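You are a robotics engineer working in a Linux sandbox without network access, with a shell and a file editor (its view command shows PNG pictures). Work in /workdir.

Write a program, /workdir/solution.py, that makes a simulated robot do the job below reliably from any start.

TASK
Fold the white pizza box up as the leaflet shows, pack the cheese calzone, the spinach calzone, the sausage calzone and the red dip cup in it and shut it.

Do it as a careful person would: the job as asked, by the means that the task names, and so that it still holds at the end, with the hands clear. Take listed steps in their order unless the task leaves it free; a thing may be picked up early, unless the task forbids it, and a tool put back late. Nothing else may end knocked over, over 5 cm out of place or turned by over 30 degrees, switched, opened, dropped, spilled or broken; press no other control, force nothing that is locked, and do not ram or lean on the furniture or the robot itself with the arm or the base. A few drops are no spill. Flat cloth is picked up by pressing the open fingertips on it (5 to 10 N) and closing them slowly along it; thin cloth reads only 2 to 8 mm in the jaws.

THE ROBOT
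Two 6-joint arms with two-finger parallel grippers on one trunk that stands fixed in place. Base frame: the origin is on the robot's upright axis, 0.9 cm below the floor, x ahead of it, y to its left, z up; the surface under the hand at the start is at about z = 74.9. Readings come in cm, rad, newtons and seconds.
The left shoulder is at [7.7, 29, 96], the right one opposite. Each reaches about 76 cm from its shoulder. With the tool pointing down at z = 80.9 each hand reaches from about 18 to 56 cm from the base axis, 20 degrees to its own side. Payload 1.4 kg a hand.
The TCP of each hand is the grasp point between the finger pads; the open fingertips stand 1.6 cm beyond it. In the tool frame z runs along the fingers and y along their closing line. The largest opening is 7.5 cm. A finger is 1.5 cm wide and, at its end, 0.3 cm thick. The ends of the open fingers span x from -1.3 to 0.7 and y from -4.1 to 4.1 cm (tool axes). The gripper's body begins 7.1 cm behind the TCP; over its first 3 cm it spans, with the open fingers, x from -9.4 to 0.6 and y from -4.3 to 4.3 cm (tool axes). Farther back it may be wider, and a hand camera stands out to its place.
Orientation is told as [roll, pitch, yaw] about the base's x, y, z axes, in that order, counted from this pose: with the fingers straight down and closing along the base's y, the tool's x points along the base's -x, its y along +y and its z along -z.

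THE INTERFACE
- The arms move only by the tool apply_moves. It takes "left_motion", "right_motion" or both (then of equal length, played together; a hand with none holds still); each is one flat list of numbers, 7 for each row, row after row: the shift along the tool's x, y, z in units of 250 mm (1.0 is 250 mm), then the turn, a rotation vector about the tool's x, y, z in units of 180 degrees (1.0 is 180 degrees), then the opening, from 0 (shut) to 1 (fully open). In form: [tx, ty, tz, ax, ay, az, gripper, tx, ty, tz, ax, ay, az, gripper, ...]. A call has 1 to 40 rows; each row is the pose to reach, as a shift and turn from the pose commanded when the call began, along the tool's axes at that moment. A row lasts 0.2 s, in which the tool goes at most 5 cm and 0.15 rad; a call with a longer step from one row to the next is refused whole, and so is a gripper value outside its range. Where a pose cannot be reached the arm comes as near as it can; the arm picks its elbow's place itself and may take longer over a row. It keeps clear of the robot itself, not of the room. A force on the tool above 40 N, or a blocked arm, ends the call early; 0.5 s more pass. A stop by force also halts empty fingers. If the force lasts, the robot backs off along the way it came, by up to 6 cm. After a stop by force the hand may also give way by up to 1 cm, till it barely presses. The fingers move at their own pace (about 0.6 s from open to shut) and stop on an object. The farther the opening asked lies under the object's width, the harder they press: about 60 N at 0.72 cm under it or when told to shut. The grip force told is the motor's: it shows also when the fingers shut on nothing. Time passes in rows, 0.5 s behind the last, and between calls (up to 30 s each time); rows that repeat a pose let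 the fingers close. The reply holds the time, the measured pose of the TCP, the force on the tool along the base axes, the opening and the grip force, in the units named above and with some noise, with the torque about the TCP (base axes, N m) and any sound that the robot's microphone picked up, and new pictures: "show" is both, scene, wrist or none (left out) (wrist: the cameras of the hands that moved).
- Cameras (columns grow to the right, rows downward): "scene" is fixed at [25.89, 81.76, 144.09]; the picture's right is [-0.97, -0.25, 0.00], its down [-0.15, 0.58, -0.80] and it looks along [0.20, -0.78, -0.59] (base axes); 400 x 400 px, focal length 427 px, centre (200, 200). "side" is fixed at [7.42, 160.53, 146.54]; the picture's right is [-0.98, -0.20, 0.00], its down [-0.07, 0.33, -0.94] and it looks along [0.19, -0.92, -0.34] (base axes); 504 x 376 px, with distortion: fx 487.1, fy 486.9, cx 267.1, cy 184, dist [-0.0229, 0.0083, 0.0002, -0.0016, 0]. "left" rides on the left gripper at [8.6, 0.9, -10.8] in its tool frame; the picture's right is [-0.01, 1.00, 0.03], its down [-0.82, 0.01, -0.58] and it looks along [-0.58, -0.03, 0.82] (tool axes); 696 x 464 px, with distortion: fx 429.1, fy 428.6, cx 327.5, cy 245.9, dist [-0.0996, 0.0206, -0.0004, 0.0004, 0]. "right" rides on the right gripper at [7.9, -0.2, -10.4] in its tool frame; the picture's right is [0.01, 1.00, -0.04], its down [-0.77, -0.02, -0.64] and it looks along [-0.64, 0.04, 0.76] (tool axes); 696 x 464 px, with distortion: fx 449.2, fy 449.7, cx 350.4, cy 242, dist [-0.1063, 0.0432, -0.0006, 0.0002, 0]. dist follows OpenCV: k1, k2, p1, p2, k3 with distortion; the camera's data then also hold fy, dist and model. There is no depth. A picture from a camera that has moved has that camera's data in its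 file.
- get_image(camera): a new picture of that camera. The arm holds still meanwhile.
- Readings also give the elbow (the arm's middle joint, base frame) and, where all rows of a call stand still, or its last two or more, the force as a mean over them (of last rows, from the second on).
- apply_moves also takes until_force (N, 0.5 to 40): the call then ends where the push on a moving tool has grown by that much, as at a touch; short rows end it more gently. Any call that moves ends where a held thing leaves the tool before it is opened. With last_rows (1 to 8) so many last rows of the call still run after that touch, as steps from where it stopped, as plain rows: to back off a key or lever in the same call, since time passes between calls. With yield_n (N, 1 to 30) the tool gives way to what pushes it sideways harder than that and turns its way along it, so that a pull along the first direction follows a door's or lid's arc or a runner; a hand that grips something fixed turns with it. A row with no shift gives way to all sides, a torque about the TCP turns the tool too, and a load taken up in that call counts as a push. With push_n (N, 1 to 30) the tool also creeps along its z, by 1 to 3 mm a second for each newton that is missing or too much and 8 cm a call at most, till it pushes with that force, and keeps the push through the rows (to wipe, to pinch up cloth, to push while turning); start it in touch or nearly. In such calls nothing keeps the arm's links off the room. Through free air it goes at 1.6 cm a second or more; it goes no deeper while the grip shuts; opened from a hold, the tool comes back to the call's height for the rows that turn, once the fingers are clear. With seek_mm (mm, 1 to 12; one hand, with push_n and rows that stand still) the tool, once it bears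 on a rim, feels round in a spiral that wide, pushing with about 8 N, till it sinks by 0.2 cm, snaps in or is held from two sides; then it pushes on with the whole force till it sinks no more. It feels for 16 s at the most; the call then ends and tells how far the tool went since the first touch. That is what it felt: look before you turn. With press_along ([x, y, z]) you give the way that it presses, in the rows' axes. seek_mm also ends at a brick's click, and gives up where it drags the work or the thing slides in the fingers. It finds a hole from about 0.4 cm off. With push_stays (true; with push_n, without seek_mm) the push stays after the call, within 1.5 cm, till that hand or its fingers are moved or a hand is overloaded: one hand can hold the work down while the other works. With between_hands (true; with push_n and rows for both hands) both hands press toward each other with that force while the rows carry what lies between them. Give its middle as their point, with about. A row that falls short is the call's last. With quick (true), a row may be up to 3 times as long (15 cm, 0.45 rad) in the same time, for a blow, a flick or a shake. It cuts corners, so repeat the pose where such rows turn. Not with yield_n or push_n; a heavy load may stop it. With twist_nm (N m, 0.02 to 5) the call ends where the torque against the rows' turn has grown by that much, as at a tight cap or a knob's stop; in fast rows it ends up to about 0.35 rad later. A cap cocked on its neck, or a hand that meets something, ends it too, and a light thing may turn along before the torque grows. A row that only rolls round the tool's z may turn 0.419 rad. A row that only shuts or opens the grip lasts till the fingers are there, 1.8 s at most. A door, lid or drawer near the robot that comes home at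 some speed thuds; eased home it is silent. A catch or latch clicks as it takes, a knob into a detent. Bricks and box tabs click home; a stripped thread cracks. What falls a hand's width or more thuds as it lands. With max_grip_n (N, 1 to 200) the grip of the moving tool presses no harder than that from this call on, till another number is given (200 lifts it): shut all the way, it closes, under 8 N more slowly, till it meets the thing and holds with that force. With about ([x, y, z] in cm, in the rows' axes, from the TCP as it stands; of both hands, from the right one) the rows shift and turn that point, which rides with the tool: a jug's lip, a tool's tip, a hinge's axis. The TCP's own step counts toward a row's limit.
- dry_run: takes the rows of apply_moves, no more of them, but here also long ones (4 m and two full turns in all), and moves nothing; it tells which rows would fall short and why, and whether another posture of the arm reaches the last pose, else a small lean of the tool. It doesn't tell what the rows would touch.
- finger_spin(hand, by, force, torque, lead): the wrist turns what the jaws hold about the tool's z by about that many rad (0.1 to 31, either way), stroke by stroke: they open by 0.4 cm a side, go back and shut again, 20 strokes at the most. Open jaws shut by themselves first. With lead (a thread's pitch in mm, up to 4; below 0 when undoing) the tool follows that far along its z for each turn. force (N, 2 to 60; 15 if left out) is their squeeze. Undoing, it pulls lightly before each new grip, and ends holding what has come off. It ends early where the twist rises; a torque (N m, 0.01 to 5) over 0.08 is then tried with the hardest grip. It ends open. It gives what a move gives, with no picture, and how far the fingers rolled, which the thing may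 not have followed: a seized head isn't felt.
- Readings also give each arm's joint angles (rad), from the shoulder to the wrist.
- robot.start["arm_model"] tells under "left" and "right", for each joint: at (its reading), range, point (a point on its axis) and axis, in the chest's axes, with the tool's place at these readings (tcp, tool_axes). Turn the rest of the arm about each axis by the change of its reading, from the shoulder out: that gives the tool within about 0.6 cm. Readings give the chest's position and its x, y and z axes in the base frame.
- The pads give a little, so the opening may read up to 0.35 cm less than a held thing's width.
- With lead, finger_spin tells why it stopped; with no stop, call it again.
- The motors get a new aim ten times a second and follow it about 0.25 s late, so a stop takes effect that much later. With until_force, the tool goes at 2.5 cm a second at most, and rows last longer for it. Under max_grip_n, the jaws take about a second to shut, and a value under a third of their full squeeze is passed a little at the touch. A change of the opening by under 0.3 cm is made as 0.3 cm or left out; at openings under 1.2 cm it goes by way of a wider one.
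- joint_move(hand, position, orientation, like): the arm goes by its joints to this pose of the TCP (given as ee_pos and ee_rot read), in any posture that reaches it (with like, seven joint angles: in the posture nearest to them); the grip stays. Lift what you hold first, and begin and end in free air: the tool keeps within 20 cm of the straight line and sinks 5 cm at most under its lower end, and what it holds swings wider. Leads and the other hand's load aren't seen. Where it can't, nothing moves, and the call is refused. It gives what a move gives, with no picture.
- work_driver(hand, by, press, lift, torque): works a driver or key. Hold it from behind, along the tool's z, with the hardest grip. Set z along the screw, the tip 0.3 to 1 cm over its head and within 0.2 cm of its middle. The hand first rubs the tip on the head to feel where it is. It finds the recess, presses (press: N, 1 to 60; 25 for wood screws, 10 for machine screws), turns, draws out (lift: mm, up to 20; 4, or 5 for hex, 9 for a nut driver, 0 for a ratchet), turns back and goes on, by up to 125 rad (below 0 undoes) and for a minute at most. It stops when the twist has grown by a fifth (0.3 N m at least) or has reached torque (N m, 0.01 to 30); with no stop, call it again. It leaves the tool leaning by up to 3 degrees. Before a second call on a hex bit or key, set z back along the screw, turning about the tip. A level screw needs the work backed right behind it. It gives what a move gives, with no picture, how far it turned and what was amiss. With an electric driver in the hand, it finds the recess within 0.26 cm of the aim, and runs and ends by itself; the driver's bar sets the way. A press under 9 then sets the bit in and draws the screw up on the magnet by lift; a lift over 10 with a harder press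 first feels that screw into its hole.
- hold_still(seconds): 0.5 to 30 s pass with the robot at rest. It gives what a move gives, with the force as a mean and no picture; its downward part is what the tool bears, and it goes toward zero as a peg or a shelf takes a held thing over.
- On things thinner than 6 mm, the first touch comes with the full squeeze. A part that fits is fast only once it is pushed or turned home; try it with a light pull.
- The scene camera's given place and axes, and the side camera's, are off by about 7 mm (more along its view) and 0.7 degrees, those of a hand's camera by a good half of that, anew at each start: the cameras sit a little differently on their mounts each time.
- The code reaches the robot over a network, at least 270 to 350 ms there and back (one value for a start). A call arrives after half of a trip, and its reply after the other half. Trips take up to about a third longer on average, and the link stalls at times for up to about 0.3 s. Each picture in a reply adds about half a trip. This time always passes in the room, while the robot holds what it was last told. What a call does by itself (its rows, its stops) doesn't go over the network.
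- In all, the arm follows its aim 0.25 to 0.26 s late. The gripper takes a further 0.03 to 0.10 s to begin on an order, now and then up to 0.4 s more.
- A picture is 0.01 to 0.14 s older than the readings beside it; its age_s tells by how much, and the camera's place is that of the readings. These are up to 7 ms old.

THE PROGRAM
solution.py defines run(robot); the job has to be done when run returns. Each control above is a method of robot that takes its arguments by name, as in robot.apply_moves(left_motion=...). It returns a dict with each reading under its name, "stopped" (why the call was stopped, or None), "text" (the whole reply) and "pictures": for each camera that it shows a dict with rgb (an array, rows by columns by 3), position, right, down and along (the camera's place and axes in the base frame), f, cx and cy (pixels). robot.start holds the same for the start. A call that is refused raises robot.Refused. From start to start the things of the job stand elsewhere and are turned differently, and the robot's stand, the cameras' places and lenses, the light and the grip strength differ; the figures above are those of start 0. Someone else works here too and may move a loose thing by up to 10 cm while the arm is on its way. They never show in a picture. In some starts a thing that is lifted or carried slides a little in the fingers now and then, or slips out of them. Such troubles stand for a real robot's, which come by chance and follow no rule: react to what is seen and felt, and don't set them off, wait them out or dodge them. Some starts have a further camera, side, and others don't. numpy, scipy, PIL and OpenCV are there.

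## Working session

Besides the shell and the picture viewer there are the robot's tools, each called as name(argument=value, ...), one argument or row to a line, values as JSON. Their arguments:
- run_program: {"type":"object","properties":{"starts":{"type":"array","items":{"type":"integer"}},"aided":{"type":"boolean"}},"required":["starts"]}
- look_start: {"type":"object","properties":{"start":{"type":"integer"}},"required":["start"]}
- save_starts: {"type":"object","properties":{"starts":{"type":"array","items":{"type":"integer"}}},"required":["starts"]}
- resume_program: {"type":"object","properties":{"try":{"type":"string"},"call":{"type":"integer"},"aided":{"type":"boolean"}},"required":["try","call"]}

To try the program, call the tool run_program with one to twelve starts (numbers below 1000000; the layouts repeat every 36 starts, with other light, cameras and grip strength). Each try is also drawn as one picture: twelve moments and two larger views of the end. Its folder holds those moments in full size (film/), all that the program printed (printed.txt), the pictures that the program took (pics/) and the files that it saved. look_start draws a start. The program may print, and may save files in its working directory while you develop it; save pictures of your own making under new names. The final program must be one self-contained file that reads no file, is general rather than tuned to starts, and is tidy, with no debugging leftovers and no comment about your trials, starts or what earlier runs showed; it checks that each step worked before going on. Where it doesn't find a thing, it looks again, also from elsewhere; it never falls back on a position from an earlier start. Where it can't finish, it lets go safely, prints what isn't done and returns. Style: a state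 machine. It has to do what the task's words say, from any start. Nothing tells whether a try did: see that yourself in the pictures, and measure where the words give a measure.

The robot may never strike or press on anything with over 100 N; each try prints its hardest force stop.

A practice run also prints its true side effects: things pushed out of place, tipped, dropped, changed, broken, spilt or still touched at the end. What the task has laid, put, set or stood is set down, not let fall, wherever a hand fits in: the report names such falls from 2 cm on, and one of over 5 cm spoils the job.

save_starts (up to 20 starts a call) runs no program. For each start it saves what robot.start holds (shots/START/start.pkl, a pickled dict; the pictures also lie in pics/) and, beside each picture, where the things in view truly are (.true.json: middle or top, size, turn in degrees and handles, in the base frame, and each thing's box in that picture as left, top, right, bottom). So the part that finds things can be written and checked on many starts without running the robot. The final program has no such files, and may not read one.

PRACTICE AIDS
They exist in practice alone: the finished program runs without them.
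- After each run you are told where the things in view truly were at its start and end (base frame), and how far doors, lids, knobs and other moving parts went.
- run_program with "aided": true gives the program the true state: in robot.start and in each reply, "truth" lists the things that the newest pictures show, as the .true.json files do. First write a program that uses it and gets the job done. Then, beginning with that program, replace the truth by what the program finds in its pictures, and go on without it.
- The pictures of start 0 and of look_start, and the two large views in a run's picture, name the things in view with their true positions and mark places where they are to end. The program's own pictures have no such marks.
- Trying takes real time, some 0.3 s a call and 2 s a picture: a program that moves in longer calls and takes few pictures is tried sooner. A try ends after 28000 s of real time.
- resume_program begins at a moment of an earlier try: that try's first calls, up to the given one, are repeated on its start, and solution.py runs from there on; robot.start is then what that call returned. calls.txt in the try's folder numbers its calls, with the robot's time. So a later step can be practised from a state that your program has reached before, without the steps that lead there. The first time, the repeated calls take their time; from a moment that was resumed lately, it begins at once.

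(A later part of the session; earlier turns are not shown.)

View /workdir/tmp/a.png

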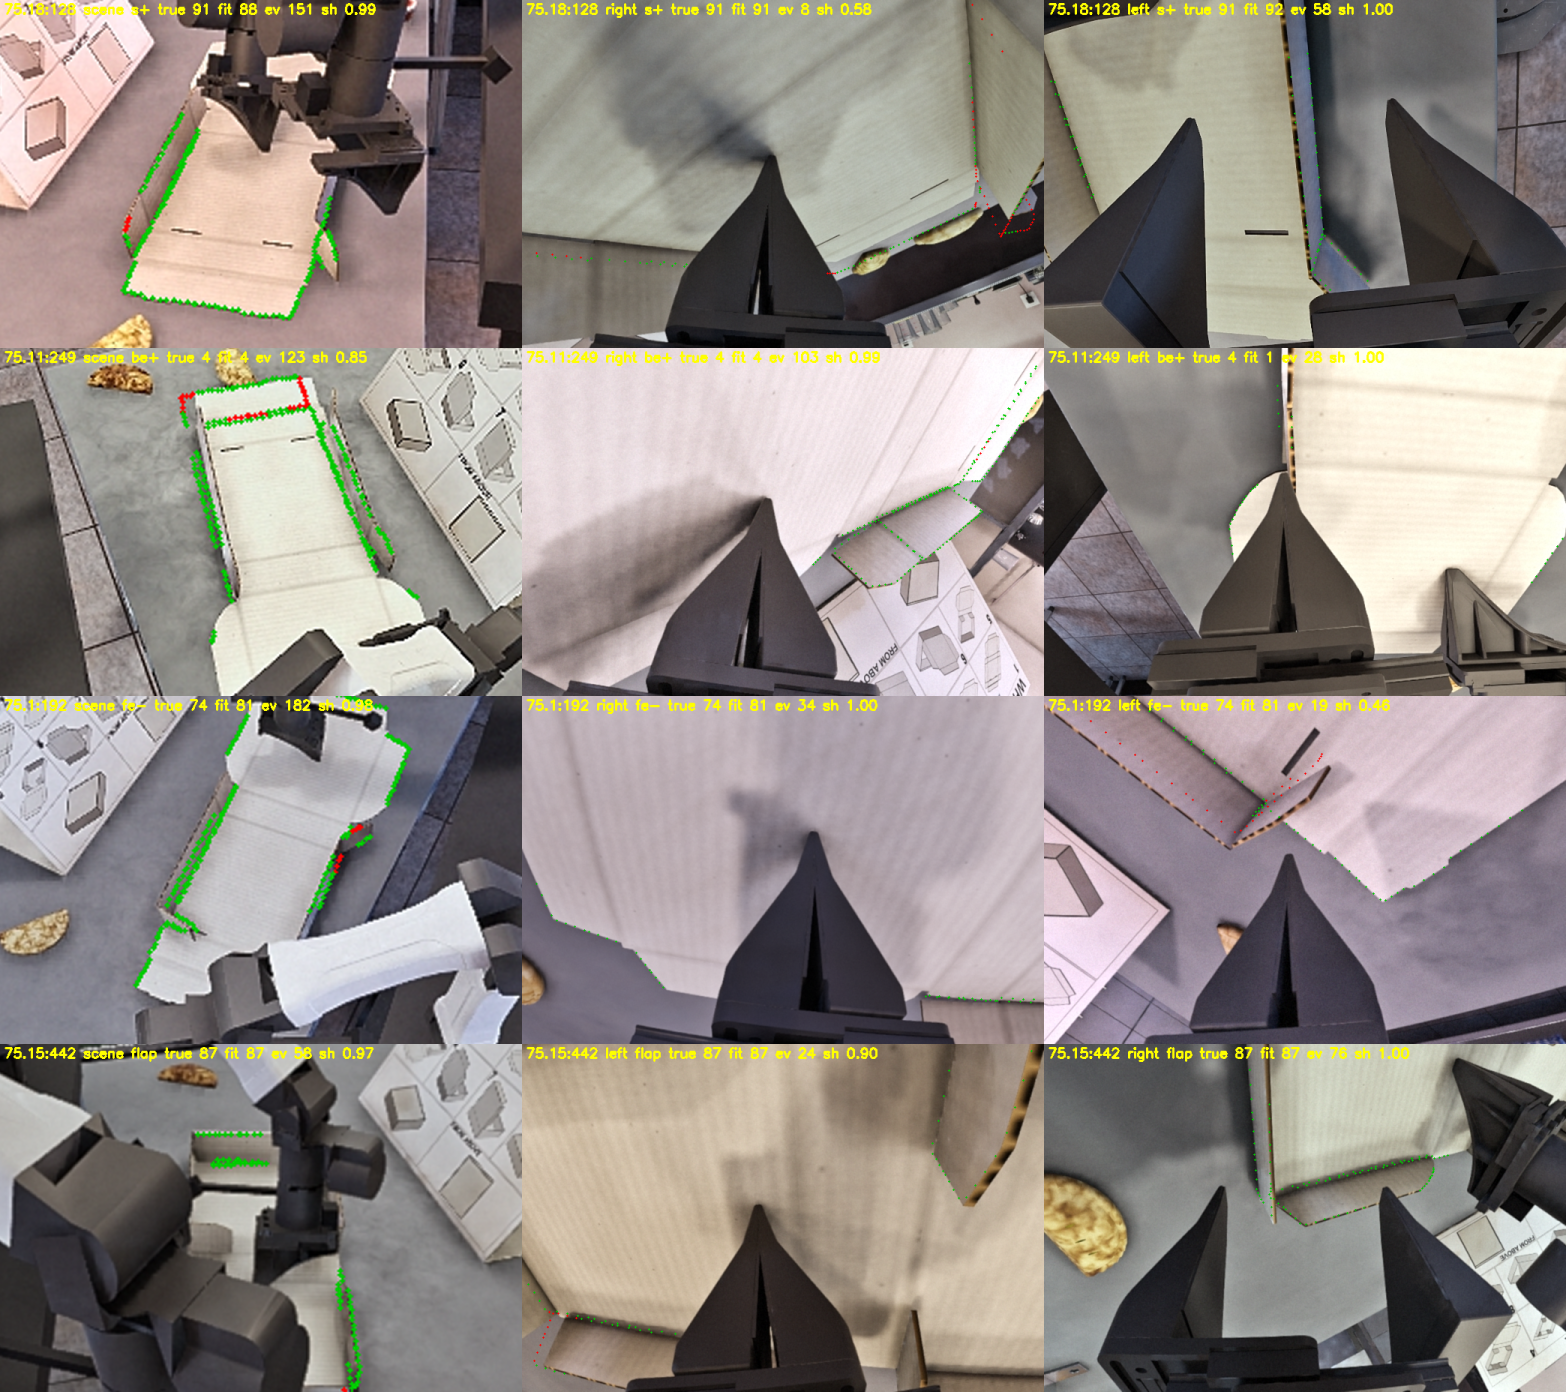

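```bash
cd /workdir && python3 tools/lg.py 075_start1 636 660 back lid wing+ rim | cut -c1-130; python3 tools/lg.py 075_start15 574 591 back lid wing+ | cut -c1-130; python3 tools/lg.py 075_start5 106 116 side- | cut -c1-130; python3 tools/lg.py 075_start5 159 168 side- | cut -c1-130; ls old old/*/ | head -60 | tr '\n' ' '
```

```text
636 l go<approach 0.7,-10.5,9.0 F 6,-0,-0 w4.03 g0 box 0.0,0.0 -0  0 -0 92 84 
637 l line<hold 0.8,-10.3,3.0 F -1,1,2 w4.03 g0 box 0.0,0.0 -0  0 -0 92 84 
638 l jaws<hold 0.9,-10.2,2.9 F 0,-0,3 w0.92 g23 box 0.1,-0.2 -0  0 -0 92 84 
639 r go<approach 9.6,28.8,6.7 F -0,-1,2 w3.49 g0 box 0.1,-0.2 -0  0 -0 91 84 
640 r line<work 9.9,28.5,1.8 F -1,1,3 w3.49 g0 box 0.1,-0.2 -0  0 -0 91 84 
641 r jaws<work 9.9,28.5,1.7 F -0,1,6 w0.29 g9 box 0.0,-0.2 -0  0 0 90 84 
642 r line<work 10.2,21.1,14.7 F 4,5,-3 w0.29 g9 box 0.1,-0.2 -0 t2 0 7 90 84 
643 r line<work 10.0,24.6,10.5 F -3,-5,0 w0.29 g8 box 0.1,-0.2 -0  0 8 90 82 
644 r jaws<work 10.0,24.6,10.4 F 0,-0,-0 w3.47 g0 box 0.1,-0.2 -0  0 -4 90 82 
645 r line<rise 10.0,25.2,16.3 F 0,-1,-3 w3.47 g0 box 0.1,-0.2 -0  0 -4 90 82 
646 l jaws<work 0.9,-10.2,2.8 F -0,-0,1 w4.01 g0 box 0.1,-0.2 -0  0 -4 90 80 
647 l line<rise 0.8,-10.3,8.7 F -0,0,-2 w4.01 g0 box 0.1,-0.2 -0  0 -4 90 80 
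648 r go<park 12.9,59.5,22.3 F -3,1,1 w7.49 g0 box 0.0,0.0 -0  6 -4 90 80 
649 l go<approach 0.7,-10.2,9.1 F 6,0,-0 w4.01 g0 box 0.0,0.0 -0  6 -4 90 80 
650 l line<hold 0.6,-10.1,3.4 F -1,1,2 w4.01 g0 box 0.0,0.0 -0  6 -4 90 80 
651 l jaws<hold 0.7,-10.0,3.2 F -1,-1,2 w0.88 g34 box 0.0,0.0 -0  6 -4 90 81 
652 r go<approach 9.8,25.8,7.7 F 0,0,1 w3.47 g0 box 0.0,0.0 -0  6 -4 90 81 
653 r line<work 10.1,26.1,2.8 F -0,1,3 w3.47 g0 box 0.0,0.0 -0  6 -4 90 81 
654 r jaws<work 9.9,26.0,2.7 F 1,1,3 w0.29 g8 box 0.1,-0.1 -1  6 -3 90 81 
655 r line<work 10.0,19.8,12.2 F 2,5,-2 w0.29 g9 box 0.1,-0.1 -1 t1 6 4 90 81 
656 r line<work 9.9,22.5,9.0 F -3,-4,-1 w0.29 g8 box 0.1,-0.1 -1  6 7 90 80 
657 r jaws<work 9.9,22.5,9.0 F -0,0,-1 w3.47 g0 box 0.1,-0.1 -1  6 -4 90 80 
658 r line<rise 9.9,23.3,14.9 F 1,-1,-4 w3.47 g0 box 0.1,-0.1 -1  6 -4 90 80 
659 l jaws<work 0.7,-10.1,3.2 F 0,-0,1 w4.0 g0 box 0.1,-0.1 -1  6 -4 90 78 
660 l line<rise 0.8,-10.1,9.0 F 0,-0,-3 w4.0 g0 box 0.1,-0.1 -1  6 -4 90 78 
574 r go<park 11.0,52.0,22.0 F -1,0,-2 w7.48 g0 box 0.0,0.0 -0  6 -4 87 
575 l go<approach 0.7,-10.2,9.1 F -6,1,0 w4.0 g0 box 0.0,0.0 -0  6 -4 87 
577 l line<hold 0.2,-10.2,5.4 F 2,-1,11 w4.0 g0 box 0.0,0.0 -0  6 -4 87 
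578 l settle<hold 0.6,-11.5,3.2 F -1,-2,4 w4.0 g1 box 0.1,0.8 1  6 -4 87 
579 l settle<hold 0.5,-10.9,3.0 F -4,-1,1 w4.0 g1 box 0.1,1.1 1  6 -4 87 
580 l settle<hold 0.0,-10.1,3.2 F 1,-1,-0 w4.0 g1 box 0.1,1.8 -1  6 -4 87 
581 l jaws<hold -0.3,-9.7,3.4 F 2,-2,3 w1.22 g16 box -0.1,3.1 -1  6 -4 87 
582 r go<approach 8.2,26.6,6.7 F -1,1,2 w3.48 g0 box -0.1,3.1 -1  7 -3 87 
583 r line<work 10.2,27.1,2.0 F -0,0,2 w3.48 g0 box -0.1,3.1 -1  7 -3 87 
584 r settle<work 9.8,26.8,1.9 F -1,1,3 w3.48 g0 box -0.1,3.1 -1  7 -3 87 
585 r jaws<work 10.0,26.7,1.8 F 1,3,2 w0.27 g10 box -0.2,3.2 -1  6 -3 90 
586 r line<work 10.1,21.0,12.5 F 2,6,-1 w0.27 g9 box -0.1,3.1 -2 t5 44 3 91 
587 r line<work 9.9,23.5,8.7 F -3,-3,-2 w0.27 g9 box -0.2,3.2 -2 t1 34 4 90 
588 r jaws<work 9.7,23.4,8.9 F -2,-3,-2 w3.48 g0 box -0.2,3.2 -2  6 -4 87 
589 r line<rise 9.9,23.6,14.7 F 0,-1,-4 w3.48 g0 box -0.2,3.2 -2  6 -4 87 
590 l jaws<work -1.0,-9.4,3.6 F 1,-0,1 w4.02 g0 box -0.2,3.2 -2  6 -4 87 
591 l line<rise -0.9,-9.1,9.6 F 0,-0,-2 w4.02 g0 box -0.2,3.2 -2  6 -4 87 
106 r go<park 9.6,61.6,20.3 F -3,2,1 w7.51 g0 box 0.0,0.0 0  81 
107 l go<approach -10.5,-2.5,9.0 F 4,0,0 w5.0 g0 box 0.0,0.0 0  81 
108 l line<work -11.2,-2.4,3.8 F 1,-1,7 w5.0 g1 box 0.1,-0.0 0 t2 72 
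109 l settle<work -11.6,-2.5,3.4 F 2,0,6 w5.0 g1 box 0.1,-0.0 0 t1 64 
110 l settle<work -11.5,-2.6,3.3 F 0,-1,9 w5.03 g1 box 0.1,0.1 0 t1 64 
111 l settle<work -11.5,-2.6,3.3 F -2,-2,8 w5.03 g2 box 0.1,0.1 0 t1 64 
112 l jaws<work -9.1,-2.3,3.8 F -1,-3,16 w0.24 g54 box 1.6,1.2 3 t2 80 
113 l line<work -16.7,2.5,3.7 F 7,-1,12 w0.24 g33 box -5.5,4.4 -5 t1 79 
114 l jaws<work -18.0,2.5,2.4 F 4,-1,4 w4.05 g0 box -5.6,4.4 -5  46 
115 l line<rise -16.9,2.6,9.1 F -0,0,-3 w4.05 g0 box -5.6,4.5 -5  64 
159 l go<approach -10.5,-2.5,9.0 F 6,1,0 w5.0 g0 box 0.0,0.0 -0  82 
160 l line<work -11.1,-2.5,4.3 F 2,-0,7 w5.0 g0 box 0.1,0.0 -0 t1 76 
161 l settle<work -11.0,-2.7,4.0 F 3,2,9 w5.03 g1 box 0.1,0.0 -0 t3 75 
162 l settle<work -11.1,-2.6,3.9 F 1,0,9 w5.03 g1 box 0.1,0.0 -0 t3 74 
163 l settle<work -11.1,-2.5,3.9 F 1,0,12 w5.03 g1 box 0.1,0.0 -0 t3 74 
164 l jaws<work -10.4,-2.6,4.0 F -2,1,15 w0.31 g32 box -0.1,0.9 4 t4 85 
165 l line<work -10.9,-2.8,3.8 F 10,2,15 w0.24 g28 box 0.2,0.7 3 t3 77 
166 l jaws<work -12.8,-2.9,1.8 F 1,0,5 w3.94 g0 box 0.6,0.4 1  33 
167 l line<rise -12.5,-3.1,8.7 F 1,1,-2 w3.94 g0 box 0.6,0.4 1  55 
old: arm0.py calib.py cell0.py dev_a dev_b e1.py e10.py e11.py e12.py e13.py e14.py e15.py e16.py e17.py e18.py e19.py e2.py e20.py e21.py e22.py e23.py e3.py e4.py e5.py e6.py e7.py e8.py e9.py exp_cal.py ops0.py ops1.py ops2.py ops3.py ops4.py ops5.py pack0.py pin0.py see0.py sol075.py tries.py  old/dev_a/: arm.py arm0.py blob.py box.py calib.py cam.py cell.py cell0.py dev.py e1.py e10.py e11.py e12.py e13.py e14.py e15.py e16.py 
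```

```bash
cd /workdir && ls -t old/*.py | head -8; cat old/ops5.py | cut -c1-260 | head -70; for r in 060 061 062 063; do echo == $r; cut -c1-200 runs/${r}_start18/printed.txt | head -14; done
```

```text
old/sol075.py
old/e22.py
old/e23.py
old/ops5.py
old/e21.py
old/e20.py
old/e19.py
old/pack0.py
def upright(fore, flip):
    """Tool orientation in a crease's frame: closing across the crease, leaning along it."""
    return aim((0, 0, 0), (0, np.tan(fore * DEG), -1), (0, flip, 0))[:3, :3]


def corner(R, y=0.0):
    return np.array([.6 if R[2, 0] < 0 else -.6, y, 1.55])


def placed(R, place, y=0.0):
    return frame(R, place - R @ corner(R, y))


STANCES = [(t, rot(rz(a * DEG) @ Y * t * DEG) @ rz(s * DEG) @ DOWN)
           for t in (0, 15, 30, 42) for a in range(0, 360, 45 if t else 360) for s in range(0, 360, 45)]
SHUT = hand_spheres(0)[:2 * len(FINGER)]


def overhang(R, way):
    """How far the shut fingers stand out in this level direction beyond their tip."""
    P = SHUT[:, :3] @ R.T
    up, ahead = P[:, 2] - P[:, 2].min(), P @ way + SHUT[:, 3]
    return ahead[up < 4].max() - ahead[up < .4].max()


def touching(T, block, away, S=SHUT):
    """The tool pose moved away until its fingers just touch the block."""
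    s = np.arange(-.5, 7, .05)
    hit = np.nonzero(Blocks([block]).gap(np.c_[apply(T, S[:, :3]), S[:, 3]] + s[:, None, None] * np.r_[away, 0]) < 0)[0]
    return shift(*away * (s[hit[-1]] if len(hit) else 0)) @ T


def ranked(W, options, width, skip=(), hands=SIDE, jump=2, margin=1):
    """(score, arm, index, spheres) for options [(cost, poses in the box frame)], the best first."""
    P = W.B @ np.array([o[1] for o in options]); cost = np.array([o[0] for o in options]); out = []
    blocks = Blocks(W.fixed() + [b for n, b in box_blocks(W.B, W.ang).items() if n not in skip])
    for h in hands:
        A = W.arms[h]; Q, room = A.chain.ik(P); room = np.where(np.abs(np.diff(Q, axis=1)).max((1, 2), initial=0) < jump, room.min(1), -1)
        I = np.nonzero((room > .06) & (room / .35 > cost))[0]
        if not len(I): continue
        S = arm_spheres(A.chain, Q[I], width)[:, :, BULK].reshape(len(I), -1, 4)
        v = np.min([room[I] / .35, (blocks.gap(S) - margin) / 2, ((S[..., 2] - S[..., 3]).min(1) - W.table - .4) / 1.2], 0).clip(max=1) - cost[I]
        out += [(a, A, i, s) for a, i, s in zip(v, I, S) if a > 0]
    return sorted(out, key=lambda o: -o[0])


def pair(W, options, width, skip, spots, hands=SIDE, cost=lambda i, P: 0):
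    """Best worker option together with a stance for the other hand on one of the spots."""
    holds = [(t * .004, [placed(R, np.r_[p, z]) for z in (CARD / 2, 6)]) for p in spots for t, R in STANCES]
    lists = {}; best = (0,)
    for v, A, i, S in ranked(W, options, width, skip, hands)[:120]:
        if v <= best[0] + .02: break
        if A.name not in lists:
            found = ranked(W, holds, 0, (), [A.other.name])
            lists[A.name] = [np.array([f[k] for f in found]) for k in (0, 2)] + [np.array([f[3][:BULK.sum()][22::2] for f in found])]
        u, J, H = lists[A.name]; m = u > best[0]
        if not m.any(): continue
        t = np.minimum(np.minimum(v, u[m]), (gap_between(H[m], S) - 2.5) / 3) - cost(i, np.array([holds[j][1][0][:3, 3] for j in J[m]])); j = (t + .001 * np.minimum(gap_between(H[m], S[::5]), 20)).argmax()
        if min(v, t[j]) > best[0]: best = (min(v, t[j]), A, i, holds[J[m][j]][1][0])
    if not best[0]: raise Fault('no pair')
    return best


def away(W, A):
    if A.q[0] * SIDE[A.name] < 0.2: W.park(A)


def press(A, T, F, w=0):
    A.go(shift(0, 0, 3) @ T, w); A.line([shift(0, 0, 1) @ T, T, shift(0, 0, -.4) @ T], step=.8)
    A.accept(); A.send(A.aims([A.goal] * 3, (0, 0, -F)))
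== 060
[418] ear back ear+ l 15 0.7  97:93,89 126:123,89 152:150,89 167:164,89 x0.0 side 89.0 be+=94 be-=81 flap=85(75) rim=85 side+=89(92) side-=89 wing+=91 wing-=96 | 40.8 16.6 175.0 
[433] ear back ear- l 30 0.7  96:98,89 123:131,89 150:160,89 163:172,89 x0.0 side 88.9 be+=94 be-=99(101) flap=85(75) fe-=90 side+=89(92) side-=89 wing+=91 wing-=96 | 41.0 16.8 176.0 
dump 433
[448] pack red dip cup r (0, 0, -20, 0, 0) ((3.1, 5.5, 180), 315) 1.0 w5.47 g2.4 z0.3 w5.47 [1.7 5.1 1. ] | 41.0 16.8 176.0 
[461] pack sausage calzone r (180, 0, -30, 0, 0) ((5.1, -3.1, 90), 0) 0.6 w4.76 g3.9 z0.5 w4.76 [ 3.7 -3.3  0.8] | 41.0 16.8 176.0 
[472] pack cheese calzone l (0, 0, 0, 0, 1.5) ((-5.1, 3.3, 270), 0) 0.8 w4.58 g5.3 z0.2 w4.58 [-6.2  3.5  0.8] | 41.0 16.8 176.0 
  File "solution.py", line 1442, in main
    try: pack(W, name, spots)
  File "solution.py", line 1393, in pack
    A.line(P[1], step=1); A.go(P[2], show='wrist'); A.settle(.4); log += f' w{A.width}'
  File "solution.py", line 826, in line
    return self.send(self.aims(Q, push, spot), **options)
  File "solution.py", line 811, in send
    raise Fault(f"{self.name} arm: " + (reply["stopped"] or reply["text"].split("out of reach")[1][:150]))
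== 061
[446] pack red dip cup r (0, 0, -20, 0, 0) ((3.1, 5.5, 180), 315) 1.0 w5.36 g6.3 z0.3 w5.36 [1.7 5.1 1. ] | 41.0 16.8 176.0 
[463] pack sausage calzone r (180, 0, -30, 0, 0) ((5.1, -3.1, 90), 0) 0.6 w4.67 g5.8 z0.5 w4.67 [ 3.5 -3.3  0.8] | 41.0 16.8 176.0 
[475] pack cheese calzone l (0, 0, 0, 0, 1.5) ((-5.1, 3.3, 270), 0) 0.8 w4.6 g5.5 z0.2 w4.6 [-6.6  3.1  0.8] | 41.0 16.8 176.0 
dump 475
[480] held ('front', 0, 1, 0) 0.92 [39.7  7.6] be+=94 be-=98(102) front=90 fe+=90 fe-=90 inner=96 rim=85 side+=89(92) side-=89 | l [ 0.4 -9.9  3.1] F[ 6. -2.  0.] w0.92 | 41.1 7.2 178.0 
[490] raise r ('+', 29, 1, -20, 10) 0.7 w0.28 g8.3 0.0,6.1 0.0,7.8 0.0,8.0 be+=94 flap=85 lid=-4 wing+=89 | 40.9 7.1 178.0 
dump 490
dump 498
[504] shut r (0, -1, 0, 13) 0.9  60:0,12,85,89,96,94 90:0,12,85,89,96,94 120:0,18,85,89,96,94 140:0,44,85,89,96,94 155:91,59,86,89,96,94 165:91,70,86,89,96,94 170:91,74,86,89,96,94 175:91,76,86,89,96,
  File "solution.py", line 1449, in main
    raise_lid(W); W.dump(); shut(W)
  File "solution.py", line 1434, in shut
    W.say(f'shut {A.name[0]} {k} {v:.1f} {log}', A, only=[]); lift_off(A, 8); W.ang.update(back=90, lid=90); W.park(A, show='both'); W.call('hold_still', seconds=10); W.snap('scene'); W.say('end')
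  File "solution.py", line 1135, in lift_off
== 062
[499] down back=91 flap=86 front=90 inner=97 lid=73 wing+=89 wing-=96 | r [-0.2 -1.1  8.7] F[5. 5. 0.] w0.0 | 41.4 8.5 179.0 
[502] tuck 0 back=89 flap=103 front=90 inner=97 lid=78 wing+=89 wing-=96 | l [  0.8 -10.9   6.3] F[-5. -3. -3.] w0.0 | 41.4 8.5 179.0 
[503] tuck -0.7 back=88 flap=114 front=90 inner=97 lid=79 wing+=89 wing-=96 | l [  0.8 -10.1   6.3] F[-5. -4. -1.] w0.0 | 41.4 8.5 179.0 
[504] tuck -1.4 back=87 flap=121 front=90 inner=97 lid=80 wing+=89 wing-=96 | l [ 0.8 -9.5  6.4] F[-2. -2. -2.] w0.0 | 41.4 8.5 179.0 
[505] off back=87 flap=86 front=90 inner=97 lid=80 wing+=89 wing-=96 | 41.4 8.5 179.0 
dump 505
[506] lid 172 back=87 flap=86 front=90 inner=97 lid=80 wing+=89 wing-=96 | r [-0.1 -0.7  7.9] F[5. 6. 7.] w0.0 | 41.4 8.5 179.0 
[507] lid 176 back=91 flap=90 front=90 inner=97 lid=76 wing+=89 wing-=96 | r [-0.5 -1.4  7.9] F[ 6.  9. 10.] w0.0 | 41.8 8.9 -180.0 
[508] lid 180 back=91 flap=89 front=90 inner=97 lid=76 wing+=89 wing-=96 | r [-1.1 -2.   7.8] F[ 5.  7. 12.] w0.0 | 42.4 9.4 -179.0 
[509] lid 184 back=91 flap=88 front=90 inner=97 lid=76 wing+=89 wing-=96 | r [-1.  -2.1  7.7] F[ 3.  5. 16.] w0.0 | 42.4 9.4 -179.0 
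[510] press back=90 flap=88 front=90 inner=97 lid=76 wing+=89 wing-=96 | r [-0.8 -2.   7.5] F[-0.  1. 22.] w0.0 | 42.4 9.4 -179.0 
[511] up back=84 flap=86 front=90 inner=97 lid=62 wing+=89 wing-=96 | 42.4 9.4 -179.0 
[514] end back=84 flap=86 front=90 inner=97 lid=62 wing+=89 wing-=96 | 42.4 9.4 -179.0 
calls 514 cpu 0.7
== 063
[499] down back=91 flap=86 front=90 inner=97 lid=74 wing+=89 wing-=96 | r [-0.1 -1.1  8.7] F[5. 5. 0.] w0.0 | 41.3 8.5 179.0 
[502] tuck -0.2 back=90 flap=90 front=90 lid=76 wing+=89 wing-=96 | l [  0.8 -11.7   6.5] F[-4. -8.  0.] w0.0 | 41.3 8.5 179.0 
[503] in back=88 flap=107 front=90 lid=84 wing+=89 wing-=96 | r [-0.1 -0.8  7. ] F[5. 6. 4.] w0.0 | 41.3 8.5 179.0 
[504] off back=88 flap=90 front=90 inner=97 lid=89 wing+=89 wing-=96 | 41.3 8.4 179.0 
dump 504
[505] lid 177 back=90 flap=89 front=90 inner=97 lid=91 wing+=89 wing-=96 | r [ 0.  -0.8  5.4] F[4. 4. 1.] w0.0 | 41.3 8.4 179.0 
[506] lid 180 back=91 flap=89 front=90 inner=97 lid=91 wing+=89 wing-=96 | r [ 0.  -0.8  5.3] F[7. 7. 5.] w0.0 | 41.3 8.4 179.0 
[507] lid 183 back=91 flap=89 front=90 inner=97 lid=91 wing+=89 wing-=96 | r [ 0.  -0.9  5.2] F[2. 4. 7.] w0.0 | 41.3 8.4 179.0 
[508] press back=91 flap=89 front=90 inner=97 lid=91 wing+=89 wing-=96 | r [ 0.3 -0.8  4.9] F[ 2.  3. 18.] w0.0 | 41.3 8.4 179.0 
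[509] up back=88 flap=89 front=90 inner=97 lid=90 wing+=89 wing-=96 | 41.3 8.4 179.0 
[512] end back=88 flap=89 front=90 inner=97 lid=90 wing+=89 wing-=96 | 41.3 8.4 179.0 
calls 512 cpu 0.6
```

```bash
cd /workdir && ls && wc -l dev/*.py && cat mk && cat dev/head.py dev/cell.py
```

```text
__pycache__
blob
cases
dev
ln
lp
mk
mockall
old
pics
runs
shots
solution.py
start0
tmp
tools
   244 dev/arm.py
     1 dev/blob.py
    96 dev/box.py
    62 dev/cam.py
   155 dev/cell.py
   124 dev/dev.py
   373 dev/folds.py
    18 dev/head.py
   276 dev/job.py
   176 dev/kin.py
   129 dev/lid.py
   144 dev/pack.py
   299 dev/plan.py
   314 dev/see.py
    82 dev/solid.py
   138 dev/things.py
    51 dev/x1.py
    22 dev/x2.py
     2 dev/x3.py
  2706 total
#!/bin/bash
# ./mk [extra dev modules]   or   ./mk final
cd /workdir; M="head kin cam box solid see things arm cell plan folds lid pack job"
if [ "$1" != final ]; then M="$M $@ dev"; fi
python3 - $M <<'P'
import sys
open('solution.py','w').write('\n\n\n'.join(open(f'dev/{m}.py').read().strip('\n') for m in sys.argv[1:])+'\n')
P
python3 -m py_compile solution.py
"""Folds a pizza box from its flat blank, packs three calzones and a dip cup into it and shuts it.

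Lengths are in cm and forces in N; creases and leans are in degrees, all other angles in rad. Poses are 4 x 4 matrices.
The box frame lies in the middle of the box's base, with y toward the lid. The state machine is at the end of the file.
"""
import collections
import contextlib
import copy
import enum
import functools
import itertools
import re

import cv2
import numpy as np
from scipy.optimize import least_squares
from scipy.spatial.distance import cdist
from scipy.spatial.transform import Rotation as Rot
class Cell:
    """The robot and what it knows of the things before it."""

    def __init__(self, robot):
        self.robot = robot
        self.arms = {name: Arm(self, name) for name in SIDE}
        self.box = Belief({"scene": Errors(), **{name: arm.err for name, arm in self.arms.items()}})
        self.food, self.edges, self.upright, self.clicks = [], [], {}, 0
        self.tried = collections.defaultdict(list)
        # Until the leaflet has been seen, the hands keep out of all the room where it may stand.
        self.leaflet = (np.eye(4), (50, -50, 0), (100, 50, 101))
        self.take(robot.start)
        self.mounts = {shot.camera: shot.mount for shot in self.fresh}

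    @property
    def B(self):
        return self.box.B

    @property
    def ang(self):
        return self.box.angles

    @property
    def table(self):
        return self.B[2, 3] - CARD / 2

    def call(self, control, **arguments):
        return self.take(getattr(self.robot, control)(**arguments))

    def take(self, reply):
        for arm in self.arms.values():
            arm.update(reply)
        self.clicks += str(reply.get("heard")).count("click")
        self.fresh = [self.shot(p, c) for c, p in (reply.get("pictures") or {}).items() if c in self.box.errors]
        return reply

    def shot(self, picture, camera):
        shot = Shot(picture, camera, self.arms[camera].read if camera in SIDE else None)
        self.box.place(shot)
        for name, arm in self.arms.items():
            shot.hide(arm.spheres(), 0.4 if name == camera else 1.0)
        shot.hide_block(*TRUNK[0])
        return shot

    def snap(self, camera):
        self.call("get_image", camera=camera)
        return self.fresh[0]

    def study(self, shots=None):
        """Learns from the pictures that agree with the box as it is known; tells whether none disagreed."""
        return min(self.box.study(shot)[1] for shot in shots or self.fresh) >= 0

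    def weigh(self, shots, T=None, angles=()):
        """The evidence of these pictures, and the sum of their verdicts, for the box lying about at T or having these angles."""
        trial = copy.deepcopy(self.box)
        trial.angles.update(angles)
        if T is not None:
            trial.B = T
            trial.loosen(2, 3)
        return np.sum([trial.study(copy.copy(shot)) for shot in shots], 0)

    def find_box(self, shots, span, turn):
        """Searches one picture after the other for the box, till most of them agree on a place."""
        trials = [(*self.weigh(shots, self.B), self.B, shots)]
        for k, shot in enumerate(shots):
            if k and max(trials, key=lambda t: t[0])[1] > 0.6 * len(shots):
                break
            self.box.place(shot)
            order = shots[k:] + shots[:k]
            trials += [(*self.weigh(order, T), T, order) for T in search_box(shot, self.B, self.ang, span, turn)]
        evidence, _, T, order = max(trials, key=lambda t: t[0])
        if evidence < 50:
            raise Fault("the box is not in sight")
        self.box.B = T
        self.box.loosen(2, 3)
        self.study(order)

    def confirm_box(self):
        """Makes sure by the fresh pictures that the box still lies where the work was planned."""
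        before, shots = self.B, self.fresh
        if not self.study():
            shots = [self.snap("scene")] + [s for s in shots if s.camera in SIDE]
            others = [T for T in search_box(shots[0], before, self.ang, 12.5, 30) if apart(T, before)[0] > 2]
            if any(self.weigh(shots, T)[0] > self.weigh(shots, before)[0] for T in others):
                raise Fault("the box has moved")
            self.box.loosen(1.5, 3)
            self.study(shots)
        if apart(before, self.B)[0] > 3.5:
            raise Fault("the box has moved")

    def choose(self, guesses, shots=None):
        """Takes that guess at some crease angles which the pictures bear out best, and refines it."""
        shots = shots or self.fresh
        self.box.doubt.update(dict.fromkeys(guesses[0], 5.0))
        best = max(guesses, key=lambda guess: self.weigh(shots, angles=guess)[0])
        self.ang.update(best)
        self.study(shots)
        return best

    def measure(self, name, low, high, shots=None):
        """Finds the angle of a crease between these bounds."""
        self.choose([{name: a} for a in np.linspace(low, high, int((high - low) / 7) + 2)], shots)
        return self.ang[name]

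    def map(self, shot):
        raised = [b for b in box_blocks(self.B, self.ang).values() if b[0][2, 2] < 0.95]
        self.box.place(shot)
        return Map(shot, self.table, raised + [self.leaflet])

    def watch(self, shots=None):
        """Keeps track of the food by these pictures."""
        for view in map(self.map, shots or self.fresh):
            self.food = [f for f in self.food if not view.lacks(f)]
            for new in view.food():
                old = min((f for f in self.food if f.kind == new.kind), key=new.off, default=None)
                if not old or old.off(new) > 2.5 + max(old.doubt, new.doubt):
                    self.food += [new] * bool(self.inland(np.r_[new.place, 0]) > 0)
                    continue
                old.score += new.score
                if new.doubt < old.doubt or old.off(new) > 1 + 2.5 * new.doubt:
                    old.place, old.yaw, old.doubt = new.place, new.yaw, new.doubt
        self.food.sort(key=lambda f: -f.score)
        self.food = [f for kind, n in WANTED.items() for f in [g for g in self.food if g.kind == kind][:n]]

    def food_missing(self):
        return len(self.food) < sum(WANTED.values())

    def inland(self, P):
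        """How far points lie inside the table's edges."""
        return np.min([apply(inv(T), P)[..., 0] for T in self.edges], 0)

    def fixed(self):
        return TRUNK + [self.leaflet]

    def gauge(self, arm, width):
        """A function that tells how far the arm, at given joint angles, stays from everything."""
        food = [(f.pose(self.table), (-4, -2.5, 0), (4, 2.5, 2.5)) for f in self.food]
        blocks = Blocks(self.fixed() + food + list(box_blocks(self.B, self.ang).values()))
        other = arm.other.spheres()[SPARSE]

        def gap(q):
            S = arm_spheres(arm.chain, q, width)
            own = np.linalg.norm(S[..., -17:-16, :3] - S[..., -15:-3, :3], axis=-1) - S[..., -15:-3, 3] - 2
            laden = np.concatenate([S, moved(arm.chain.fk(q), arm.burden)], -2)
            return np.min([blocks.gap(laden), lowest(laden) - self.table,
                           gap_between(S[..., SPARSE, :], other) - 2, own.min(-1)], 0)

        return gap

    def park(self, *arms):
        for arm in arms:
            s = SIDE[arm.name]
            T = pose_of([27, 44 * s, 97], [0, -0.15, 0.5 * s])
            if apart(arm.pose(), T)[0] > 3:
                arm.go(T, 7.5)
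```

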